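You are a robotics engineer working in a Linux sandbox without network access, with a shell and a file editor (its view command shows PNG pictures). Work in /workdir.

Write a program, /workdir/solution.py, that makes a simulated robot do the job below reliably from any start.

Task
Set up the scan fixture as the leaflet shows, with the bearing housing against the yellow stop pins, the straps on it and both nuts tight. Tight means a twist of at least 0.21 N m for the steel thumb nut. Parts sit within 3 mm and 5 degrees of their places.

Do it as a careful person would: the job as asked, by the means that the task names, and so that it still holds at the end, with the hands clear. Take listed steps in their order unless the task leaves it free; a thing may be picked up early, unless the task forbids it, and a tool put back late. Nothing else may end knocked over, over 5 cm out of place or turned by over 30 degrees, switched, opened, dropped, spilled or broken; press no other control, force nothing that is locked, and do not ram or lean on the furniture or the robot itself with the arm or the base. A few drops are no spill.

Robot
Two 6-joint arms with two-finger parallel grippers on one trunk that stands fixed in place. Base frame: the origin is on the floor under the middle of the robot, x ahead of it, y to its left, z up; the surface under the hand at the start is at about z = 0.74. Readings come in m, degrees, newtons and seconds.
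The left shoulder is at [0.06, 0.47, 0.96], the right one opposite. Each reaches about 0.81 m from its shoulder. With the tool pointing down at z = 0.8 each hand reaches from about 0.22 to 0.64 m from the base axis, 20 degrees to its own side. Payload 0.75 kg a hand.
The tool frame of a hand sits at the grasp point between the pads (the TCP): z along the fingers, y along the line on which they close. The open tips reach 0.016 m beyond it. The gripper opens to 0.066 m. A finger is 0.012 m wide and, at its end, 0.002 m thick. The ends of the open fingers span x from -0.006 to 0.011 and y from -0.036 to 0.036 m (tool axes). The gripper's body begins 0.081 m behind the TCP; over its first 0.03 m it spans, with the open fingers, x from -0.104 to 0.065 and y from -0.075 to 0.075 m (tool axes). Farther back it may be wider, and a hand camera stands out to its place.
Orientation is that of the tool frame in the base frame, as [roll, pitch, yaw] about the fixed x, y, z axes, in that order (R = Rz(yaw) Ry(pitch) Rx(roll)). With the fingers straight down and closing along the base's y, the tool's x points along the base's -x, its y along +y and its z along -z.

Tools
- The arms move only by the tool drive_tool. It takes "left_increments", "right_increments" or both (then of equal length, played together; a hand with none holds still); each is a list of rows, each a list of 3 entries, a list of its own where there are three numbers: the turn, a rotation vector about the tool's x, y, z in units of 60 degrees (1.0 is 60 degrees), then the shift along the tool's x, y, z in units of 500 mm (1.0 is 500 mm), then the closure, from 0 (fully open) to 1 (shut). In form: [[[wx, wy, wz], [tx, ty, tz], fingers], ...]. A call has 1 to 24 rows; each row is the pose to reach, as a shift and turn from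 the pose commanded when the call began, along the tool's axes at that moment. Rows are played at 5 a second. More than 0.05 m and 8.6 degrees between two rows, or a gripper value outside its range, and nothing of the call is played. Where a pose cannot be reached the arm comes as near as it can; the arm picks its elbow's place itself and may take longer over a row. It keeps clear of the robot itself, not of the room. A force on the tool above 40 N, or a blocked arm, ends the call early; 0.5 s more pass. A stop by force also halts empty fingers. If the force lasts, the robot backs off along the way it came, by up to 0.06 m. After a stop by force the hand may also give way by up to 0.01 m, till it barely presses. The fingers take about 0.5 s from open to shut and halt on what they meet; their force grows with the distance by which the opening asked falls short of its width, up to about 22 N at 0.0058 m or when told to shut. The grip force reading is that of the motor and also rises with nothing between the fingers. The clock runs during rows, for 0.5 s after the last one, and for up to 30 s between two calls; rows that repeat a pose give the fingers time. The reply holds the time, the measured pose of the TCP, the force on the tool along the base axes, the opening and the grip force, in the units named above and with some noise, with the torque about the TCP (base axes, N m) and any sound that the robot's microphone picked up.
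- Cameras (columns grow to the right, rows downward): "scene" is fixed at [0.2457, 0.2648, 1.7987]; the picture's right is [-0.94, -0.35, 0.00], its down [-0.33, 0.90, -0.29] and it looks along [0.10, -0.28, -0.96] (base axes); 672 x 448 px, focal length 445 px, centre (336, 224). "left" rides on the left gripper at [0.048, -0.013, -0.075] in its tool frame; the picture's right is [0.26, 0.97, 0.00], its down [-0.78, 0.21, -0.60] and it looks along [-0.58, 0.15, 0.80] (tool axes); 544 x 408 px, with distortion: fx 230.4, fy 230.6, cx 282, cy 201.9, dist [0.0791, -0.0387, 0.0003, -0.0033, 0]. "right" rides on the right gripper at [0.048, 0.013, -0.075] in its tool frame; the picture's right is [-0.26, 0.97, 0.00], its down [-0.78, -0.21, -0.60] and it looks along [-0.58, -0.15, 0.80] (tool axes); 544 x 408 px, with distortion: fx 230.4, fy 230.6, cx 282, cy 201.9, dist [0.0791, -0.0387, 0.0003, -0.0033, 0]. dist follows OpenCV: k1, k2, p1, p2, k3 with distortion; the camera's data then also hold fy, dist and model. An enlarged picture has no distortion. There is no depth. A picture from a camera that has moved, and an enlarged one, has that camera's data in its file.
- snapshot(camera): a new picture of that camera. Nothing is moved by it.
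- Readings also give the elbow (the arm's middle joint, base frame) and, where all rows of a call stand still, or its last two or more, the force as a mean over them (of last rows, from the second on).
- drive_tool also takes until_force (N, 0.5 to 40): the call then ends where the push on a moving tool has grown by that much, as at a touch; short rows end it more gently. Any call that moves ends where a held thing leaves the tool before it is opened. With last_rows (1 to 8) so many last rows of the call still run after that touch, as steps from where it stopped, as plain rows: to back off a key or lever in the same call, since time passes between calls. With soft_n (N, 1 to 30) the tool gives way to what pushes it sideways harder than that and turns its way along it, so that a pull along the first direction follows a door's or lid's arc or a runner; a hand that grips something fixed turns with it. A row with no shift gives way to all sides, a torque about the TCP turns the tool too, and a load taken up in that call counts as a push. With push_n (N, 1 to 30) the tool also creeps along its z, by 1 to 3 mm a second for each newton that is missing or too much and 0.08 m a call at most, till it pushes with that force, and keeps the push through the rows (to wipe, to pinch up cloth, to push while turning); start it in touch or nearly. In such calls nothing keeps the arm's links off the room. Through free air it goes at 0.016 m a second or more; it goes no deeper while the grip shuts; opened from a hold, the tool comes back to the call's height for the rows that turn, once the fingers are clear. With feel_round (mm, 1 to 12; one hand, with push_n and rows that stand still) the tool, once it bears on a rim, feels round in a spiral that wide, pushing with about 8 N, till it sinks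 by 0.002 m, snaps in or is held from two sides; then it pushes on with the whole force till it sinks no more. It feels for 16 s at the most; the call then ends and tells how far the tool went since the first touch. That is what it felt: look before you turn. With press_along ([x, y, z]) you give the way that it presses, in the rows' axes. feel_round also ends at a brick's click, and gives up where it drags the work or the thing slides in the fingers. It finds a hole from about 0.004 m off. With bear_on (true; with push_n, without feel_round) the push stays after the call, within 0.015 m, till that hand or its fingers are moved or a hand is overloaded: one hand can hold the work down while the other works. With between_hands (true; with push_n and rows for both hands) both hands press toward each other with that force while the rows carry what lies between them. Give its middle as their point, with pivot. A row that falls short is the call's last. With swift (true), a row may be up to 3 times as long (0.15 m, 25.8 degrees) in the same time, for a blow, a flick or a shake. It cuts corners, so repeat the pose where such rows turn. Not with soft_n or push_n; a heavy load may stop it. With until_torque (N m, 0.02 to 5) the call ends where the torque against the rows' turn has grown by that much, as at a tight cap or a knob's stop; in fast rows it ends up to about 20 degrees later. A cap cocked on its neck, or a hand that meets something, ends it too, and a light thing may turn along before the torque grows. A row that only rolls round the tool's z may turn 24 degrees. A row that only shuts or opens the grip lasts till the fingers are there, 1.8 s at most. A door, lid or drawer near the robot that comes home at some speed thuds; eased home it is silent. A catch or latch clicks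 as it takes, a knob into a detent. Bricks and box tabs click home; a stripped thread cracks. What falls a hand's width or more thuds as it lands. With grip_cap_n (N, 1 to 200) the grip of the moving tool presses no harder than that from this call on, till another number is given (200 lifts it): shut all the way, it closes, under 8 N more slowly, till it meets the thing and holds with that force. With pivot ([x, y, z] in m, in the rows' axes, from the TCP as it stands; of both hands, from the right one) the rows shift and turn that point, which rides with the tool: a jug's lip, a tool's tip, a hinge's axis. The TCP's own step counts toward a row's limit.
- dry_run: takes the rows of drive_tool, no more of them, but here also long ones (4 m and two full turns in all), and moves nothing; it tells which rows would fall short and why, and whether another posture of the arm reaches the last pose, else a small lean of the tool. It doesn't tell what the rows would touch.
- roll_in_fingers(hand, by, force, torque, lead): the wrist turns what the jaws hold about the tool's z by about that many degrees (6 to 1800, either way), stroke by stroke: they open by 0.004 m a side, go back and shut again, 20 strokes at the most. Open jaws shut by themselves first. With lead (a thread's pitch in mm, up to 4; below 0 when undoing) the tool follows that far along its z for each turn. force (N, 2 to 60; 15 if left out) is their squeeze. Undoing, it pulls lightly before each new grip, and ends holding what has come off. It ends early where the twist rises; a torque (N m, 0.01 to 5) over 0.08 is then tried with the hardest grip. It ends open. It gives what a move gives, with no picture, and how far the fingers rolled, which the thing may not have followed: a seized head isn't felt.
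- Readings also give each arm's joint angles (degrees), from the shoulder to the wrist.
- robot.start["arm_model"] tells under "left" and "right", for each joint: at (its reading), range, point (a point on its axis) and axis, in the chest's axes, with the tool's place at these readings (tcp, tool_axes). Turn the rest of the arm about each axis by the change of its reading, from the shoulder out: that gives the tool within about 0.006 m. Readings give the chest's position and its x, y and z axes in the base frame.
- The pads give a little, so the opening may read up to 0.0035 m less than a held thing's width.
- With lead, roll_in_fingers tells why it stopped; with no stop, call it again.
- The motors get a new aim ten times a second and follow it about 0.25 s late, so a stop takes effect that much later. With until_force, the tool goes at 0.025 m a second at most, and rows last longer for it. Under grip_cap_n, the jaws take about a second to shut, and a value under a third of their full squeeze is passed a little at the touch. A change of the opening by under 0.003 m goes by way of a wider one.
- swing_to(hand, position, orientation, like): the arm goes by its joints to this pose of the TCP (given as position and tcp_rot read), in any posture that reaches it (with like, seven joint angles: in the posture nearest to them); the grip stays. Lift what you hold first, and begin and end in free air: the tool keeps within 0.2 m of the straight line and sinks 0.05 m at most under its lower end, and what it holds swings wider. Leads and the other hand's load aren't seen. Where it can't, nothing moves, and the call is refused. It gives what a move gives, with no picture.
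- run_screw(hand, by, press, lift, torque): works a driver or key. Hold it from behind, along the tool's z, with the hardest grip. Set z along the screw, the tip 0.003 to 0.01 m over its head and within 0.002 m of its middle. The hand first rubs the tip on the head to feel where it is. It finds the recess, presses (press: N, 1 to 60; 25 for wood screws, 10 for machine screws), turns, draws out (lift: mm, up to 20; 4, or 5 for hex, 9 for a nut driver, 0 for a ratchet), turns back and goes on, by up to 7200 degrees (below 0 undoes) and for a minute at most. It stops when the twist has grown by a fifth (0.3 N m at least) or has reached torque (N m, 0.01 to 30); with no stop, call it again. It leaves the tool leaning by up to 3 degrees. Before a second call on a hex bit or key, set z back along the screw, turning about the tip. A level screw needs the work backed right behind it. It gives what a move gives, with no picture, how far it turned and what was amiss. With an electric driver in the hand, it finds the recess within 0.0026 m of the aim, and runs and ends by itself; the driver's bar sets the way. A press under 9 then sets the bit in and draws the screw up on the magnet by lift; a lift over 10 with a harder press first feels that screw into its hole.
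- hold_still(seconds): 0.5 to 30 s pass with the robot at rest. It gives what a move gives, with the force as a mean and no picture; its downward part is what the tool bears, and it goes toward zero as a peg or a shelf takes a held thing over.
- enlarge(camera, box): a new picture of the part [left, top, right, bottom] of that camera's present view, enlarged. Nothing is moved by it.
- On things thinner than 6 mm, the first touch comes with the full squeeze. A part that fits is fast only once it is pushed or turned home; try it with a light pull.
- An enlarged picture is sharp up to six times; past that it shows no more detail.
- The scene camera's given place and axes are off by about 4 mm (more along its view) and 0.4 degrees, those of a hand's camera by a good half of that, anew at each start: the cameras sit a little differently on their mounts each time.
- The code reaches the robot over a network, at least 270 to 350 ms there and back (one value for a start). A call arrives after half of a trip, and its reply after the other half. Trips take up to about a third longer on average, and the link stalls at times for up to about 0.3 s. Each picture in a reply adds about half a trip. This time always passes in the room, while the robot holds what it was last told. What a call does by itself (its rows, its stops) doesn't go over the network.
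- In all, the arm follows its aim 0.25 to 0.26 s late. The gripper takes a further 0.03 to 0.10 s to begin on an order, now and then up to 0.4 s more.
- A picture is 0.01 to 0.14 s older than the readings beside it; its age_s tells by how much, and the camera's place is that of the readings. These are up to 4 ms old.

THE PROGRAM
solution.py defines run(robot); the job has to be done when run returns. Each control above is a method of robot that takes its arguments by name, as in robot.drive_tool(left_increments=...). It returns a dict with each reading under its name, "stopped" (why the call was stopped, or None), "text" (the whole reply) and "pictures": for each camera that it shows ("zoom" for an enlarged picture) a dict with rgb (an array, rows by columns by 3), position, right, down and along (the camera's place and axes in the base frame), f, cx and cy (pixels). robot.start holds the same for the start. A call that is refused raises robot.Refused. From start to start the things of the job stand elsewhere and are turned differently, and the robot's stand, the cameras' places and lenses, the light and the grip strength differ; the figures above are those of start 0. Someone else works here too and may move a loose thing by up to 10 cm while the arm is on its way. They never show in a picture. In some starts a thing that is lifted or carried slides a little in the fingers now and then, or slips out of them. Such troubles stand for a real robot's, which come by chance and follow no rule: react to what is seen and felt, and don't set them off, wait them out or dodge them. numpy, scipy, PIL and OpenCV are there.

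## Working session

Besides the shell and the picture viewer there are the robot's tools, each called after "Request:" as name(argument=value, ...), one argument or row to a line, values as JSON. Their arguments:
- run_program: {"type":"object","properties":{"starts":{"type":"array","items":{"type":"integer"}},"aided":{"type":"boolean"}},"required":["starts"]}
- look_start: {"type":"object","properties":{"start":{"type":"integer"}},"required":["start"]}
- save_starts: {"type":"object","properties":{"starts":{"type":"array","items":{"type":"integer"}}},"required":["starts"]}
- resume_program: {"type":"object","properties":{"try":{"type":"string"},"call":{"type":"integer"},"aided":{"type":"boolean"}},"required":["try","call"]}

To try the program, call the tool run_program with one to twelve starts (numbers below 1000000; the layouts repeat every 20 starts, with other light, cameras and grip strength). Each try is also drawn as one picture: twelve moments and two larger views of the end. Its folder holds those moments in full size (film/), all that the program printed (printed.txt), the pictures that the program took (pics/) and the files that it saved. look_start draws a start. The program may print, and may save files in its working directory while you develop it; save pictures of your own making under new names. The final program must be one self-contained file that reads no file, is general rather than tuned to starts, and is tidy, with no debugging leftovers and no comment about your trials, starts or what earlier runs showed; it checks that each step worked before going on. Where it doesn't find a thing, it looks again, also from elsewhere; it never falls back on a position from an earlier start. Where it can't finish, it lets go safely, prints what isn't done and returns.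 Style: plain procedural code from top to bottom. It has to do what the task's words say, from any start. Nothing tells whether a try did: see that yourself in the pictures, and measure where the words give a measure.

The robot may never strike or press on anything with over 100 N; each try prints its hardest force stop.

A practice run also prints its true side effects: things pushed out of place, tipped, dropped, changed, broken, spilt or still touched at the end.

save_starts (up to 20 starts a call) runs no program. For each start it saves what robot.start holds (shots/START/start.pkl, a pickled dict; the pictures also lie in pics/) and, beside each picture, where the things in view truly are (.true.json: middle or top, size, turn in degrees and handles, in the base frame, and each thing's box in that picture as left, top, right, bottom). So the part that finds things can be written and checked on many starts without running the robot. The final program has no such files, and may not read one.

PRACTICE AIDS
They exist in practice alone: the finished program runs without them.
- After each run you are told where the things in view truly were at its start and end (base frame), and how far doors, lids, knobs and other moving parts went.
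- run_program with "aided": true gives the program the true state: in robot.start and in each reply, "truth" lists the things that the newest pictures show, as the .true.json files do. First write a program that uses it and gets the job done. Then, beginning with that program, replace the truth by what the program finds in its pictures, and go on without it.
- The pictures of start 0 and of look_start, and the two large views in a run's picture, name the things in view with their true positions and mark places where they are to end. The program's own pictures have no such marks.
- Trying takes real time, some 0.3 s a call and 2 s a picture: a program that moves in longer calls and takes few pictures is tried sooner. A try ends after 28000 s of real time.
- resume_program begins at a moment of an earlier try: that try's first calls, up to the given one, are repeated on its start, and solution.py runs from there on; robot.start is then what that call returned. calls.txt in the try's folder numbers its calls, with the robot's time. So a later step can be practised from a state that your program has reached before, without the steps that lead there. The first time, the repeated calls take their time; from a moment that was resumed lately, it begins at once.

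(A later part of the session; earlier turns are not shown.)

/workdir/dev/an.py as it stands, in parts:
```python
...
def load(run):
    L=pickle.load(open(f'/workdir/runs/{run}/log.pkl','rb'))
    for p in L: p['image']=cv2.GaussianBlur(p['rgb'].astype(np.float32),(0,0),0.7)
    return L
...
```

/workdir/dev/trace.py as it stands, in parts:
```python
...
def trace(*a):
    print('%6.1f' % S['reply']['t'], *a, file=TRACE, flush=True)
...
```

```bash
cd /workdir; grep -v miss runs/017_start0/trace.txt | cut -c1-200
```

```text
 955.2 bite -0.003 1 [-3.4 -1.  20.1] [-6.  -0.5 20.1] 0.0257 [0.23 0.21 0.39 0.51] [-1.4, 0.2, 0.8] -74.0
 969.7 bite -0.003 1 [-3.8 -0.7 20.8] [-8.7 -0.5 20.6] 0.0242 [0.31 0.3  0.3  0.24 0.32] [-10.4, -7.4, -0.2] -76.0
 986.7 bite -0.003 1 [-2.8 -0.5 23. ] [-6.9 -0.4 23. ] 0.0253 [0.27 0.25 0.15 0.22 0.18 0.37 0.53] [-1.1, 0.2, -0.1] -78.0
1007.6 bite -0.005 -1 [-4.6 -0.6 21.3] [-5.6 -0.6 21.6] 0.0258 [-0.09 -0.47 -0.36 -0.3  -0.27 -0.23 -0.2 ] [0.1, -0.1, 0.8] -57.0
1019.7 plain -69.0
1034.4 bite -0.0045 1 [-4.3 -0.8 22.2] [-8.9 -0.6 22. ] 0.024 [0.22 0.35 0.43 0.48 0.25 0.22 0.33] [-2.8, -0.8, -0.2] -78.0
1049.6 bite -0.0045 1 [-5.4 -0.7 18.6] [-9.  -0.5 18.1] 0.0239 [0.29 0.47 0.37 0.19 0.35] [-0.4, 0.3, 1.9] -79.0
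1066.1 bite -0.0045 1 [-4.4 -0.7 22.9] [-7.1 -0.4 22.9] 0.0252 [0.08 0.45 0.27 0.29 0.18 0.13 0.5 ] [-10.0, -7.4, 1.2] -80.0
1083.4 bite -0.005 -1 [-5.7 -0.7 20.3] [-6.  -0.6 20.3] 0.0254 [-0.44 -0.46 -0.37 -0.27 -0.26 -0.2  -0.21] [-8.6, -6.1, 0.2] -56.0
1094.8 plain -70.0
1114.6 bite -0.006 1 [-5.8 -0.6 20.3] [-8.5 -0.6 20.1] 0.0242 [0.31 0.39 0.49 0.28 0.1 ] [-9.7, -6.1, -1.0] -78.0
1128.6 bite -0.006 1 [-5.4 -0.6 22.1] [-8.4 -0.6 22.1] 0.0243 [0.09 0.47 0.28 0.26] [5.8, 5.8, 4.3] -78.0
1134.0 bite -0.006 1 [-6.8 -0.5 23. ] [-7.2 -0.4 23.1] 0.025 [0.58] [-10.3, -7.2, 0.6] -80.0
1139.4 bite -0.005 -1 [-6.  -0.8 21.5] [-6.4 -0.8 21.5] 0.0253 [-0.51] [8.3, 9.3, 1.7] -79.0
1153.5 bite -0.005 -1 [-6.8 -0.8 20.8] [-6.3 -0.9 20.9] 0.0249 [-0.43 -0.36 -0.33 -0.29 -0.2  -0.17 -0.17] [5.4, 4.0, -0.6] -52.0
1164.8 plain -69.0
1167.1 wall 302.9657609462738 cpu 1.32192892
```

```bash
cd /workdir
python - <<'E'
import re,glob,json
for f in sorted(glob.glob('/workdir/runs/012_*/trace.txt')):
    kind=None; rows=[]; out=[]; fed=0; tot=0
    for l in open(f):
        m=re.search(r'take (\w+) (\w+)',l)
        if m: kind=m[2]; first=True; tot+=1
        if 'fed' in l: fed+=1
        m=re.search(r'in hand \[(.*?)\] \[(.*?)\] ([\d.]+)',l)
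        if m:
            a=[float(x) for x in m[1].split()]; b=[float(x) for x in m[2].split()]
            if (max(map(abs,a))>3 or max(map(abs,b))>3) and float(m[3])>0.6: out.append((l.split()[0],kind,[round(x) for x in a],[round(x) for x in b],m[3]))
    print(f.split('/')[-2],tot,fed,out)
seen={}
for f in glob.glob('/workdir/shots/*/pics/*.true.json'):
    for t in json.load(open(f))['things']: seen.setdefault(t['name'],[]).append(t)
import numpy as np
for k,v in seen.items():
    c=np.array([t['centre'] for t in v]); print(k,len(v),v[0]['size'],v[0]['foot_top_z'],c.min(0)[:2],c.max(0)[:2])
E
awk '$1>755 && $1<780' runs/012_start7/trace.txt | cut -c1-110
```

```text
012_start0 21 22 [('312.8', 'pin', [-1, -1, 2], [0, -3, 0], '0.72'), ('312.8', 'pin', [-1, -1, 1], [0, -3, 0], '0.75'), ('615.1', 'housing', [-3, 0, 1], [0, 1, 1], '0.66')]
012_start10 19 19 []
012_start11 23 16 [('697.5', 'strap', [3, 1, 1], [0, 1, 12], '0.84')]
012_start13 21 23 [('404.7', 'pin', [-3, -3, 8], [0, -4, 0], '0.62'), ('988.0', 'strap', [2, -1, -2], [0, -1, -4], '0.64'), ('1195.8', 'strap', [0, 0, 2], [0, -1, 14], '0.88')]
012_start14 28 21 [('748.5', 'strap', [0, 1, 0], [0, 0, -7], '0.76'), ('778.1', 'strap', [1, 1, 1], [0, 0, -10], '0.9'), ('830.4', 'strap', [-1, 0, 0], [0, -1, -7], '0.8')]
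012_start2 20 16 [('694.2', 'strap', [0, 1, 1], [0, 0, 3], '0.88')]
012_start4 20 22 []
012_start7 21 16 [('212.7', 'standoff', [-2, 1, -9], [0, 2, 0], '0.9'), ('698.6', 'strap', [0, 0, 1], [0, 3, 2], '0.84')]
red standoff 177 [0.018, 0.018, 0.037] [0.75, 0.787] [0.364 0.083] [0.531 0.336]
rest button 177 [0.016, 0.016, 0.021] [0.752, 0.773] [0.324 0.095] [0.48  0.351]
yellow stop pin 180 [0.015, 0.015, 0.063] [0.75, 0.813] [ 0.373 -0.34 ] [ 0.531 -0.082]
white target post 240 [0.024, 0.024, 0.049] [0.75, 0.799] [ 0.306 -0.39 ] [ 0.483 -0.092]
bearing housing 60 [0.144, 0.144, 0.04] [0.74, 0.78] [0.568 0.239] [0.656 0.325]
clamp sleeve 66 [0.022, 0.022, 0.044] [0.74, 0.784] [ 0.495 -0.286] [ 0.707 -0.141]
green clamp strap 60 [0.062, 0.024, 0.01] [0.74, 0.75] [ 0.545 -0.273] [ 0.705 -0.197]
 756.0    pressed [-1.45 -0.77 -0.91] [-2.9, -4.4, 4.2]
 760.0    sits [-1.64 -1.71 -1.46] [ 0.39 -0.22 -5.38] 0.51
 768.8 take right strap lean 6 moved [-1.6  -4.57  0.03] 0.58
 772.0    miss [-1.26 -0.74  0.7 ]
 773.2    shut 22.8 [-1.28 -0.67  0.72]
 775.0    lifted [ 0.03  0.4  -0.68] [3.9, 7.3, -1.9]
 777.6 stopped right stopped in row 9 (right hand): the held thing left the tool; the commanded pose is now th
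 777.6 TROUBLE the strap slipped out of the fingers
 777.6   at [ 0.32 -0.01  0.85]
 777.6 == checkpoint 14 (13, 'strap', 'dropped') call 373
```

```bash
cd /workdir; ls dev; wc -l dev/*.py; cat dev/build.sh
```

```text
act.py
an.py
build.sh
core.py
e1.py
e2.py
e3.py
e4.py
e5.py
e6.py
e7.py
e8.py
find.py
fingerfit.py
kin.py
off.py
plan.py
plantest.py
plate.py
plate0.py
shapes.py
trace.py
vis0.py
  362 dev/act.py
    9 dev/an.py
  297 dev/core.py
   48 dev/e1.py
   61 dev/e2.py
   55 dev/e3.py
   31 dev/e4.py
   27 dev/e5.py
   21 dev/e6.py
   11 dev/e7.py
   28 dev/e8.py
  191 dev/find.py
   50 dev/fingerfit.py
   42 dev/kin.py
   15 dev/off.py
  192 dev/plan.py
   23 dev/plantest.py
  230 dev/plate.py
   83 dev/plate0.py
  135 dev/shapes.py
   39 dev/trace.py
   25 dev/vis0.py
 1975 total
#!/bin/sh
cd /workdir/dev && cat core.py plate.py shapes.py find.py plan.py act.py trace.py "$@" > ../solution.py && python -m py_compile ../solution.py && (python -m pyflakes ../solution.py 2>/dev/null; true)
```

```bash
cd /workdir; cat dev/core.py dev/plate.py
```

```text
"""Sets up scan fixture 4 (bearing housing) as its leaflet shows.

All places are in the world frame: the base frame, shifted so that the middle of the hole plate lies at PLATE.
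Each hand camera is calibrated against the plate, which gives the true pose of the hand from the joint readings.
"""
import cv2
import numpy as np
from scipy.optimize import least_squares
from scipy.spatial.transform import Rotation

# ---------------------------------------------------------------- the robot

SIDE = {'left': 1.0, 'right': -1.0}
OTHER = {'left': 'right', 'right': 'left'}
UPPER_ARM = np.array([0.05955, 0.0, 0.3])
FOREARM = 0.3
HAND = 0.1997
STRETCH = 0.603
FULL_OPENING = 0.066
UP = np.array([0.0, 0.0, 1.0])
SOFTNESS = np.radians([0.2, 0.145, 0.17, 0.5, 0.78, 3.0])

# Arm errors: joint zeros, base shift, base tilt, camera shift, camera turn, link lengths, give under gravity.
ERROR_PRIOR = np.r_[np.radians([1, 1, 1, 3, 3, 4]), [0.01] * 3, [0.002] * 2, [0.004] * 3, [0.004] * 3,
                    [0.002] * 2, np.radians([0.03, 0.1, 0.3, 0.3])]

S = {}


class Trouble(Exception):
    """A step did not work."""


class Dropped(Trouble):
    """The part has left the fingers."""


def rot(vector):
    return cv2.Rodrigues(np.asarray(vector, float))[0]


def rotvec(matrix):
    return Rotation.from_matrix(matrix).as_rotvec()


def about_y(angle):
    c, s = np.cos(angle), np.sin(angle)
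    return np.array([[c, 0, s], [0, 1, 0], [-s, 0, c]])


def about_z(angle):
    c, s = np.cos(angle), np.sin(angle)
    return np.array([[c, -s, 0], [s, c, 0], [0, 0, 1]])


def unit(vector):
    return vector / (np.linalg.norm(vector, axis=-1, keepdims=True) + 1e-12)


def wrap(angle, period=2 * np.pi):
    return (angle + period / 2) % period - period / 2


def shoulder(hand):
    return np.array([0.06, 0.47 * SIDE[hand], 0.96])


def bearing(hand, point):
    return np.arctan2(point[1] - shoulder(hand)[1], point[0] - shoulder(hand)[0])


def tool_axes(heading, lean):
    """Fingers down, then leaning towards the heading; the jaws close level and across it."""
    return about_z(heading) @ about_y(np.pi - lean)


def chain(hand, q, longer=(0.0, 0.0)):
    """Tool place, tool axes, and a point on and the direction of each joint axis."""
    m = -SIDE[hand]
    r1 = about_z(m * q[0])
    r2 = r1 @ about_y(q[1])
    r3 = r2 @ about_y(q[2])
    r5 = r3 @ about_z(m * q[3]) @ about_y(q[4])
    r6 = r5 @ about_z(m * q[5])
    top = shoulder(hand)
    elbow = top + r2 @ UPPER_ARM + r2[:, 2] * longer[0]
    wrist = elbow + r3[:, 2] * (FOREARM + longer[1])
    points = np.array([top, top, elbow, wrist, wrist, wrist])
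    axes = np.array([m * UP, r2[:, 1], r3[:, 1], m * r3[:, 2], r5[:, 1], m * r6[:, 2]])
    return wrist + r6[:, 2] * HAND, r6, points, axes


def nominal_joints(hand, place, axes):
    m = -SIDE[hand]
    w = place - axes[:, 2] * HAND - shoulder(hand)
    heading = np.arctan2(w[1], w[0])
    upper = np.linalg.norm(UPPER_ARM)
    crank = np.arctan2(UPPER_ARM[0], UPPER_ARM[2])
    bend = np.arccos(np.clip((w @ w - upper ** 2 - FOREARM ** 2) / (2 * upper * FOREARM), -1, 0.995))
    lift = np.arctan2(np.hypot(w[0], w[1]), w[2]) - np.arctan2(FOREARM * np.sin(bend), upper + FOREARM * np.cos(bend))
    wrist = (about_z(heading) @ about_y(lift + bend)).T @ axes
    return np.array([m * heading, lift - crank, bend + crank, m * np.arctan2(wrist[1, 2], wrist[0, 2]),
                     np.arccos(np.clip(wrist[2, 2], -1, 1)), m * np.arctan2(wrist[2, 1], -wrist[2, 0])])


def gravity_torques(hand, q):
    place, axes, points, joint_axes = chain(hand, q)
    masses = np.array([0.8, 0.85, 0.85, S[hand]['load']])
    centres = np.array([(points[0] + points[2]) / 2, (points[2] + points[3]) / 2,
                        points[3] + axes @ [-0.015, 0, 0.085], place + axes[:, 2] * 0.008])
    carried = masses * (np.array([1, 2, 5, 5]) >= np.arange(6)[:, None])
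    moment = carried @ centres - carried.sum(1)[:, None] * points
    return 9.81 * (moment[:, 0] * joint_axes[:, 1] - moment[:, 1] * joint_axes[:, 0])


def camera_pose(hand, q, errors=None, torques=None):
    """True pose of the hand camera at these joint readings."""
    e = S[hand]['errors'] if errors is None else errors
    torques = gravity_torques(hand, q) if torques is None else torques
    place, axes = chain(hand, q + e[:6] + np.r_[0, e[19:23], 0] * torques, e[17:19])[:2]
    tilt = rot([e[9], e[10], 0])
    mount = S[hand]['seen_mount']
    place = place + axes @ (mount[0] + e[11:14]) - shoulder(hand)
    return shoulder(hand) + e[6:9] + tilt @ place, tilt @ axes @ rot(e[14:17]) @ mount[1]


def tool_pose(hand, q=None):
    """True pose of the tool at these joint readings, or as it stands."""
    place, axes = camera_pose(hand, S[hand]['q'] if q is None else q)
    seen = S[hand]['seen_mount']
    axes = axes @ seen[1].T
    return place - axes @ seen[0], axes


def joints_for(hand, place, axes):
    """The joint readings at which the tool truly has this pose."""
    q = nominal_joints(hand, place, axes)
    for _ in range(4):
        is_place, is_axes = tool_pose(hand, q)
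        read_place, read_axes = chain(hand, q)[:2]
        q = nominal_joints(hand, read_place + place - is_place, axes @ is_axes.T @ read_axes)
    return q


def take_readings(reply):
    """Joint angles, sharpened with the finer reading of the tool's pose."""
    S['reply'] = reply
    for hand in SIDE:
        q = np.radians(np.delete(reply[hand + '_joint angles'], 2))
        place, axes, points, joint_axes = chain(hand, q)
        read_axes = Rotation.from_euler('xyz', reply[hand + '_tcp_rot'], degrees=True).as_matrix()
        weight = np.repeat([10.0, 1.0], 3)
        jacobian = np.hstack([np.cross(joint_axes, place - points), joint_axes]).T * weight[:, None]
        miss = np.r_[reply[hand + '_position'] - place, rotvec(read_axes @ axes.T)] * weight
        S[hand]['q'] = q + np.linalg.solve(jacobian.T @ jacobian + np.eye(6), jacobian.T @ miss)
        S[hand]['opening'] = reply[hand + '_opening']


# ---------------------------------------------------------------- moving

def droop(hand, q):
    """How far each joint hangs from its aim, and how much more it trails because of friction."""
    g = gravity_torques(hand, q)
    hang = np.radians([0, 0.1, -0.09, 0, -0.1, 0]) + SOFTNESS * g
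    drag = np.radians([0.27, 0, 0, 0.08, 0.02, 0.25] + np.array([0, 0.098, 0.1, 0.3, 0.3, 0]) * np.abs(g))
    return hang + S[hand]['bias'], drag


def send(hand, aims, closure=None, **options):
    """Plays joint aims as rows, in as many calls as they need. Returns why it was stopped, if it was."""
    arm = S[hand]
    if closure is not None:
        arm['closure'] = float(np.clip(closure, 0, 1))
    poses = [chain(hand, arm['aim'])[:2]]
    joints = [arm['aim']]
    for aim in aims:
        last, new = joints[-1], chain(hand, aim)
        if np.array_equal(aim[:5], last[:5]):
            parts = int(abs(aim[5] - last[5]) / np.radians(20)) + 1
        else:
            parts = int(max(np.linalg.norm(new[0] - poses[-1][0]) / 0.045, np.abs(aim - last).max() / np.radians(30),
                            np.linalg.norm(rotvec(new[1] @ poses[-1][1].T)) / np.radians(8))) + 1
        joints += [last + (aim - last) * k / parts for k in range(1, parts + 1)]
        poses += [chain(hand, q)[:2] for q in joints[-parts:]]
    for first in range(0, len(poses) - 1, 24):
        place, axes = poses[first]
        rows = [np.round([np.degrees(rotvec(axes.T @ r)) / 60, axes.T @ (p - place) / 0.5], 7).tolist() + [arm['closure']]
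                for p, r in poses[first + 1:first + 25]]
        reply = S['robot'].drive_tool(**{hand + '_increments': rows}, **options)
        take_readings(reply)
        arm['aim'] = joints[first + len(rows)]
        trace_call(hand)
        if reply['stopped']:
            trace('stopped', hand, reply['stopped'])
            arm['aim'], arm['synced'] = arm['q'] - droop(hand, arm['q'])[0], False
        if arm['held'] and (arm['opening'] < 0.006 or 'left the tool' in (reply['stopped'] or '')):
            raise Dropped('the %s slipped out of the fingers' % arm['held']['kind'])
        if reply['stopped']:
            return reply['stopped']
    return None


def follow(hand, path, closure=None, rest=1, learn=0.0, force=None, **options):
    """Leads the joints along a path of readings, aiming past their droop and friction.

    It ends with the friction slack, or pressing with the given force."""
    aims, last, push = [], S[hand]['q'], np.zeros(6)
    for q in path:
        hang, drag = droop(hand, q)
        push = np.clip(push + (q - last) / np.radians(0.12), -1, 1)
        aims.append(q - hang + push * drag)
        last = q
    if force is None:
        aims += [aims[-1]] * rest + [q - hang + 0.4 * push * drag]
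    else:
        place, _, points, axes = chain(hand, q)
        aims += [aims[-1] + SOFTNESS * (np.cross(axes, place - points) @ force) * share for share in (0.3, 0.6, 1, 1)]
    stopped = send(hand, aims, closure, **options)
    if learn and not stopped:
        S[hand]['bias'] = np.clip(S[hand]['bias'] + learn * (S[hand]['q'] - q), -0.02, 0.02)
    return stopped


def heading_of(axes):
    return np.arctan2(-axes[0, 1], axes[1, 1])


def stretch(hand, pose):
    """How far the wrist is from the shoulder."""
    return np.linalg.norm(pose[0] - pose[1][:, 2] * HAND - shoulder(hand))


def within_reach(hand, pose):
    """The pose, drawn towards the shoulder as far as the arm needs it."""
    wrist = pose[0] - pose[1][:, 2] * HAND - shoulder(hand)
    excess = np.hypot(*wrist[:2]) - np.sqrt(STRETCH ** 2 - wrist[2] ** 2)
    return pose[0] - unit(wrist * [1, 1, 0]) * max(excess, 0), pose[1]


def raised(pose, height):
    return pose[0] + UP * height, pose[1]


def line(hand, start, end, step=0.03):
    """Joint readings along the straight way between two true poses."""
    headings = [bearing(hand, place) + wrap(heading_of(axes) - bearing(hand, place)) for place, axes in (start, end)]
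    first, last = about_z(-headings[0]) @ start[1], about_z(-headings[1]) @ end[1]
    tilt, swing = rotvec(first.T @ last), headings[1] - headings[0]
    count = int(max(np.linalg.norm(end[0] - start[0]) / step, np.linalg.norm([*tilt, swing]) / np.radians(7))) + 1
    poses = [(start[0] + (end[0] - start[0]) * share, about_z(headings[0] + swing * share) @ first @ rot(tilt * share))
             for share in np.arange(1, count + 1) / count]
    return [joints_for(hand, *within_reach(hand, pose)) for pose in poses]


def way(hand, *legs):
    """Joint readings along straight legs from where the tool is; each leg is a pose and a step length."""
    path, last = [], tool_pose(hand)
    for pose, step in legs:
        path += line(hand, last, pose, step)
        last = pose
    return path


def move(hand, pose, step=0.02, **options):
    return follow(hand, way(hand, (pose, step)), **options)


def synchronise(hand):
    """Makes the arm's aim known again; the hand must be in free air."""
    arm = S[hand]
    if arm['synced']:
        return
    aim = arm['q'] - droop(hand, arm['q'])[0]
    place, axes = chain(hand, aim)[:2]
    take_readings(S['robot'].swing_to(hand=hand, position=place.tolist(),
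                                      orientation=Rotation.from_matrix(axes).as_euler('xyz', degrees=True).tolist()))
    arm['aim'], arm['synced'] = aim, True


def set_opening(hand, width, **options):
    send(hand, [S[hand]['aim']] * 2, 1 - width / FULL_OPENING, **options)


def begin(robot):
    S.clear()
    S.update(robot=robot, things=[], blocks=[])
    for hand in SIDE:
        S[hand] = dict(errors=np.zeros(len(ERROR_PRIOR)), bias=np.zeros(6), closure=0.0, synced=False, views=[],
                       load=0.0, held=None, home=False)
    take_readings(robot.start)
    for hand, arm in ((hand, S[hand]) for hand in SIDE):
        place, axes = chain(hand, arm['q'])[:2]
        camera = given_pose(robot.start['pictures'][hand])
        arm['mount'] = arm['seen_mount'] = (axes.T @ (camera[0] - place), axes.T @ camera[1])
        arm['aim'] = arm['q'] - droop(hand, arm['q'])[0]
        arm['lens'] = {key: value for key, value in robot.start['pictures'][hand].items() if key != 'rgb'}


# ---------------------------------------------------------------- pictures

HAND_PICTURE = np.array([544.0, 408.0])


def given_pose(picture):
    u, _, v = np.linalg.svd(np.stack([picture['right'], picture['down'], picture['along']], 1))
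    return np.array(picture['position'], float), u @ v


def project(picture, points, pose=None):
    place, axes = picture['pose'] if pose is None else pose
    local = (points - place) @ axes
    depth = np.maximum(local[..., 2], 1e-3)
    x, y = local[..., 0] / depth, local[..., 1] / depth
    if picture.get('dist') is not None:
        k1, k2, p1, p2, k3 = picture['dist']
        r2 = np.minimum(x * x + y * y, 2.6)
        grow = 1 + r2 * (k1 + r2 * (k2 + r2 * k3))
        x, y = (x * grow + 2 * p1 * x * y + p2 * (r2 + 2 * x * x), y * grow + 2 * p2 * x * y + p1 * (r2 + 2 * y * y))
    return np.stack([picture['cx'] - 0.5 + picture['f'] * x,
                     picture['cy'] - 0.5 + picture.get('fy', picture['f']) * y], -1)


def sample(image, pixels, outside=np.nan):
    """Values of a float image at an array of pixels."""
    grid = np.clip(pixels.reshape(-1, pixels.shape[-2], 2), -9, 9000).astype(np.float32)
    values = cv2.remap(image, grid[..., 0], grid[..., 1], cv2.INTER_LINEAR,
                       borderMode=cv2.BORDER_CONSTANT, borderValue=(outside,) * 4)
    return values.reshape(pixels.shape[:-1] + image.shape[2:])


def level_grid(centre, half, step):
    """Points of a level plane round a centre."""
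    x, y = np.meshgrid(np.arange(-half[0], half[0], step), np.arange(-half[1], half[1], step), indexing='ij')
    return centre + np.stack([x, y, 0 * x], -1)


def photograph(camera, box=None):
    robot = S['robot']
    reply = robot.snapshot(camera=camera) if box is None else robot.enlarge(camera=camera, box=box)
    picture = dict(reply['pictures'][camera if box is None else 'zoom'], camera=camera)
    picture['pose'] = given_pose(picture)
    if camera in SIDE:
        arm = S[camera]
        axes = picture['pose'][1] @ arm['mount'][1].T
        picture['q'] = nominal_joints(camera, picture['pose'][0] - axes @ arm['mount'][0], axes)
        picture['pose'] = camera_pose(camera, picture['q'])
        picture['opening'] = arm['opening']
        if arm['held']:
            arm['held']['pose'] = held_pose(camera)
    trace_picture(picture)
    return prepared(picture)


def close_up(hand, points, margin):
    """An enlarged picture round these points."""
    pose = camera_pose(hand, S[hand]['q'])
    pixels = project(S[hand]['lens'], points[:, None] + np.vstack([np.eye(3), -np.eye(3)]) * margin, pose).reshape(-1, 2)
    size = HAND_PICTURE
    half = size / 2 * np.clip((np.ptp(pixels, axis=0) / size).max(), 1 / 6, 0.8)
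    middle = np.clip((pixels.min(0) + pixels.max(0)) / 2, half, size - half)
    return photograph(hand, [*(middle - half).tolist(), *(middle + half).tolist()])


def prepared(picture):
    picture['image'] = cv2.GaussianBlur(picture['rgb'].astype(np.float32), (0, 0), 0.7)
    picture['bright'] = np.percentile(picture['image'].mean(2), 90)
    picture['edges'] = np.sqrt(picture['image'] + 4)
    picture['fingers'] = mask_fingers(picture) if picture['camera'] in SIDE else np.zeros(picture['rgb'].shape[:2], bool)
    if picture['camera'] not in SIDE or not S[picture['camera']]['held']:
        picture['edges'][picture['fingers']] = np.nan
    return picture


# ---------------------------------------------------------------- the plate

TABLE = 0.74
RACK = 0.761
PLATE = np.array([0.56, 0.0, 0.756])
PITCH = 0.04
RINGS = {(-2, 3): 'white', (2, 3): 'white', (-2, -3): 'white', (2, -3): 'white', (2, 1): 'yellow', (2, -1): 'yellow',
         (1, 2): 'yellow', (1, 0): 'red', (-1, 1): 'red', (-1, -1): 'red'}
GRID = [(row, column) for row in range(-2, 3) for column in range(-3, 4)]
HOLES = PLATE + PITCH * np.c_[GRID, np.zeros(len(GRID))]
HOLE_MARKS = np.array([RINGS.get(cell, 'plain') for cell in GRID])
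HOLE_RADIUS, RING_INNER, RING_OUTER = 0.0043, 0.0096, 0.0129


def circle(count):
    angles = np.linspace(0, 2 * np.pi, count, endpoint=False)
    return np.stack([np.cos(angles), np.sin(angles), 0 * angles], 1)


def disc(half, radius):
    y, x = np.mgrid[-half:half + 1, -half:half + 1]
    return np.clip(radius + 0.5 - np.hypot(x, y), 0, 1).astype(np.float32)


def shifted(pose, change):
    return pose[0] + change[:3], rot(change[3:6]) @ pose[1]


def plate_marks(picture):
    """Rings and holes that the picture shows, as places in the plate's plane and their kinds."""
    grid = level_grid(PLATE, (0.17, 0.21), 0.001)
    top = sample(picture['image'], project(picture, grid), 0)
    light = np.log(top.max(2) + 12)
    band = disc(16, 12.3) - disc(16, 10.2) > 0.5
    places, kinds = [], []
    for template, least in ((disc(16, 13) - disc(16, 9.5) - 0.6 * disc(16, 4.3), 0.55), (-disc(9, 4.3), 0.7)):
        size = len(template)
        match = cv2.matchTemplate(light, template, cv2.TM_CCOEFF_NORMED)
        for i, j in np.argwhere((match > least) & (match >= cv2.dilate(match, np.ones((15, 15))))):
            place = grid[i + size // 2, j + size // 2]
            if light[i:i + size, j:j + size].std() < 0.05 or any(np.linalg.norm(place - p) < 0.012 for p in places):
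                continue
            kind = 'plain'
            if size == len(band):
                red, green, blue = np.median(top[i:i + size, j:j + size][band], 0) + 1
                kind = 'white' if blue > 0.7 * red else 'yellow' if green > 0.55 * red else 'red'
            places.append(place)
            kinds.append(kind)
    return np.array(places), np.array(kinds)


def match_plate(picture):
    """A rough camera pose from the plate's marks, for a camera that may be off by several degrees."""
    places, kinds = plate_marks(picture)
    if len(places) < 5:
        return None
    eye = picture['pose'][0]
    rays = unit(places - eye)
    unlike = np.where((kinds[:, None] == HOLE_MARKS) | (kinds[:, None] == 'plain'), 0, 1)
    weight = np.where(kinds == 'plain', 1, 2.5)

    def landing(change):
        way, start = rays @ rot(change[3:]).T, eye + change[:3]
        return start + way * ((PLATE[2] - start[2]) / np.minimum(way[:, 2], -0.02))[:, None]

    def gaps(change):
        return np.linalg.norm(landing(change)[:, None] - HOLES, axis=2) + unlike

    def merit(change, width):
        return weight @ np.exp(-(gaps(change).min(1) / width) ** 2)

    tries = []
    for i, j in np.argwhere((kinds[:, None] == HOLE_MARKS) & (kinds[:, None] != 'plain')):
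        towards = unit(HOLES[j] - eye)
        swing = np.cross(rays[i], towards)
        if np.linalg.norm(swing) > 0.25:
            continue
        change = max((np.r_[0, 0, 0, rotvec(rot(towards * roll) @ rot(swing))]
                      for roll in np.radians(np.arange(-10.5, 11, 1.5))), key=lambda c: merit(c, 0.008))
        for limit in (0.012, 0.008, 0.004):
            gap = gaps(change)
            near, partner = gap.min(1) < limit, HOLES[gap.argmin(1)]
            change = least_squares(
                lambda c: np.r_[(landing(c) - partner)[near, :2].ravel() / 0.001, c[:3] / 0.01, c[3:] / 0.08],
                change, loss='soft_l1', max_nfev=8).x
        tries.append((merit(change, 0.003), change))
    best = max(tries, key=lambda t: t[0], default=(0, None))
    return shifted(picture['pose'], best[1]) if best[0] > 8 else None


def fit_plate(picture, pose):
    """Fits the camera pose to the edges of the rings and holes. Returns the pose and its root information."""
    around = circle(24)
    rims = [(hole, kind) for hole, mark in zip(HOLES, HOLE_MARKS) for kind in range(1 if mark == 'plain' else 3)]
    kind = np.repeat([k for _, k in rims], len(around))
    outward = np.tile(around, (len(rims), 1))
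    centres = np.repeat([hole for hole, _ in rims], len(around), 0)
    radius = np.array([HOLE_RADIUS, RING_INNER, RING_OUTER])
    sign = np.array([1, 1, -1])[kind]
    light = np.where(picture['fingers'], np.nan, picture['image'].max(2))
    open_to_view = ~np.any([blocked(centres + outward * (radius[kind][:, None] + margin), pose[0], S['things'])
                            for margin in (-0.0015, 0.0015)], 0)
    steps = np.linspace(-1, 1, 17)
    change = np.zeros(9)

    def rim_pixels(c, push=0.0):
        return project(picture, centres + outward * (radius + c[6:])[kind][:, None] + push, shifted(pose, c))

    for reach in (0.002, 0.0012, 0.001):
        pixels = rim_pixels(change)
        normal = unit(rim_pixels(change, np.cross(UP, outward) * 1e-4) - pixels)[:, ::-1] * [1, -1]
        span = (normal * (rim_pixels(change, outward * reach) - pixels)).sum(1)
        across = normal * (np.sign(span) * np.maximum(np.abs(span), 1.5))[:, None]
        profile = sample(light, pixels[:, None] + across[:, None] * steps[:, None])
        slope = np.nan_to_num((profile[:, 2:] - profile[:, :-2]) * sign[:, None])
        contrast = np.nan_to_num(sign * (profile[:, -2:].mean(1) - profile[:, :2].mean(1)) / (profile.mean(1) + 10))
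        good = (slope.argmax(1) % 14 > 0) & (contrast > 0.2) & open_to_view
        if good.sum() < 60:
            return None
        peak = np.maximum(slope - 0.5 * slope.max(1, keepdims=True), 0) + 1e-9
        edges = pixels + across * (peak @ steps[1:-1] / peak.sum(1))[:, None]
        fit = least_squares(
            lambda c: np.r_[((rim_pixels(c) - edges) * normal).sum(1)[good], c[:3] / 0.02, c[3:6] / 0.05, c[6:] / 0.002],
            change, loss='cauchy', f_scale=0.3, x_scale=np.repeat([0.001, 0.01, 0.001], 3), max_nfev=12)
        change = fit.x
    if (np.abs(fit.fun) < 0.5).sum() < max(80, 0.5 * good.sum()):
        return None
    spread = np.linalg.inv(fit.jac.T @ fit.jac)[:6, :6] * 0.5 ** 2 + np.diag(np.repeat([0.0002, 0.0005], 3) ** 2)
    return shifted(pose, change), np.linalg.cholesky(np.linalg.inv(spread)).T


def pose_gap(first, second):
    return np.r_[first[0] - second[0], cv2.Rodrigues(first[1] @ second[1].T)[0].ravel()]


def learn_from_plate(picture, rough=False):
    """Adds a hand picture of the plate to the arm's calibration, and gives the picture its measured pose."""
    hand, arm = picture['camera'], S[picture['camera']]
    start = match_plate(picture) if rough else picture['pose']
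    fit = fit_plate(picture, start) if start else None
    if fit is None:
        return False
    if not rough: trace('plate', hand, pose_gap(fit[0], picture['pose']) * np.repeat([1000, 57.3], 3))
    view = (picture['q'], gravity_torques(hand, picture['q'])) + fit
    arm['views'] = arm['views'][:6] + arm['views'][6:][-5:] + [view]

    def misses(errors):
        gaps = [weight @ pose_gap(camera_pose(hand, q, errors, torques), pose) for q, torques, pose, weight in arm['views']]
        return np.concatenate(gaps + [gaps[-1], errors / ERROR_PRIOR])

    arm['errors'] = least_squares(misses, arm['errors'], x_scale=ERROR_PRIOR, max_nfev=6).x
    picture['pose'] = fit[0]
    return True
```

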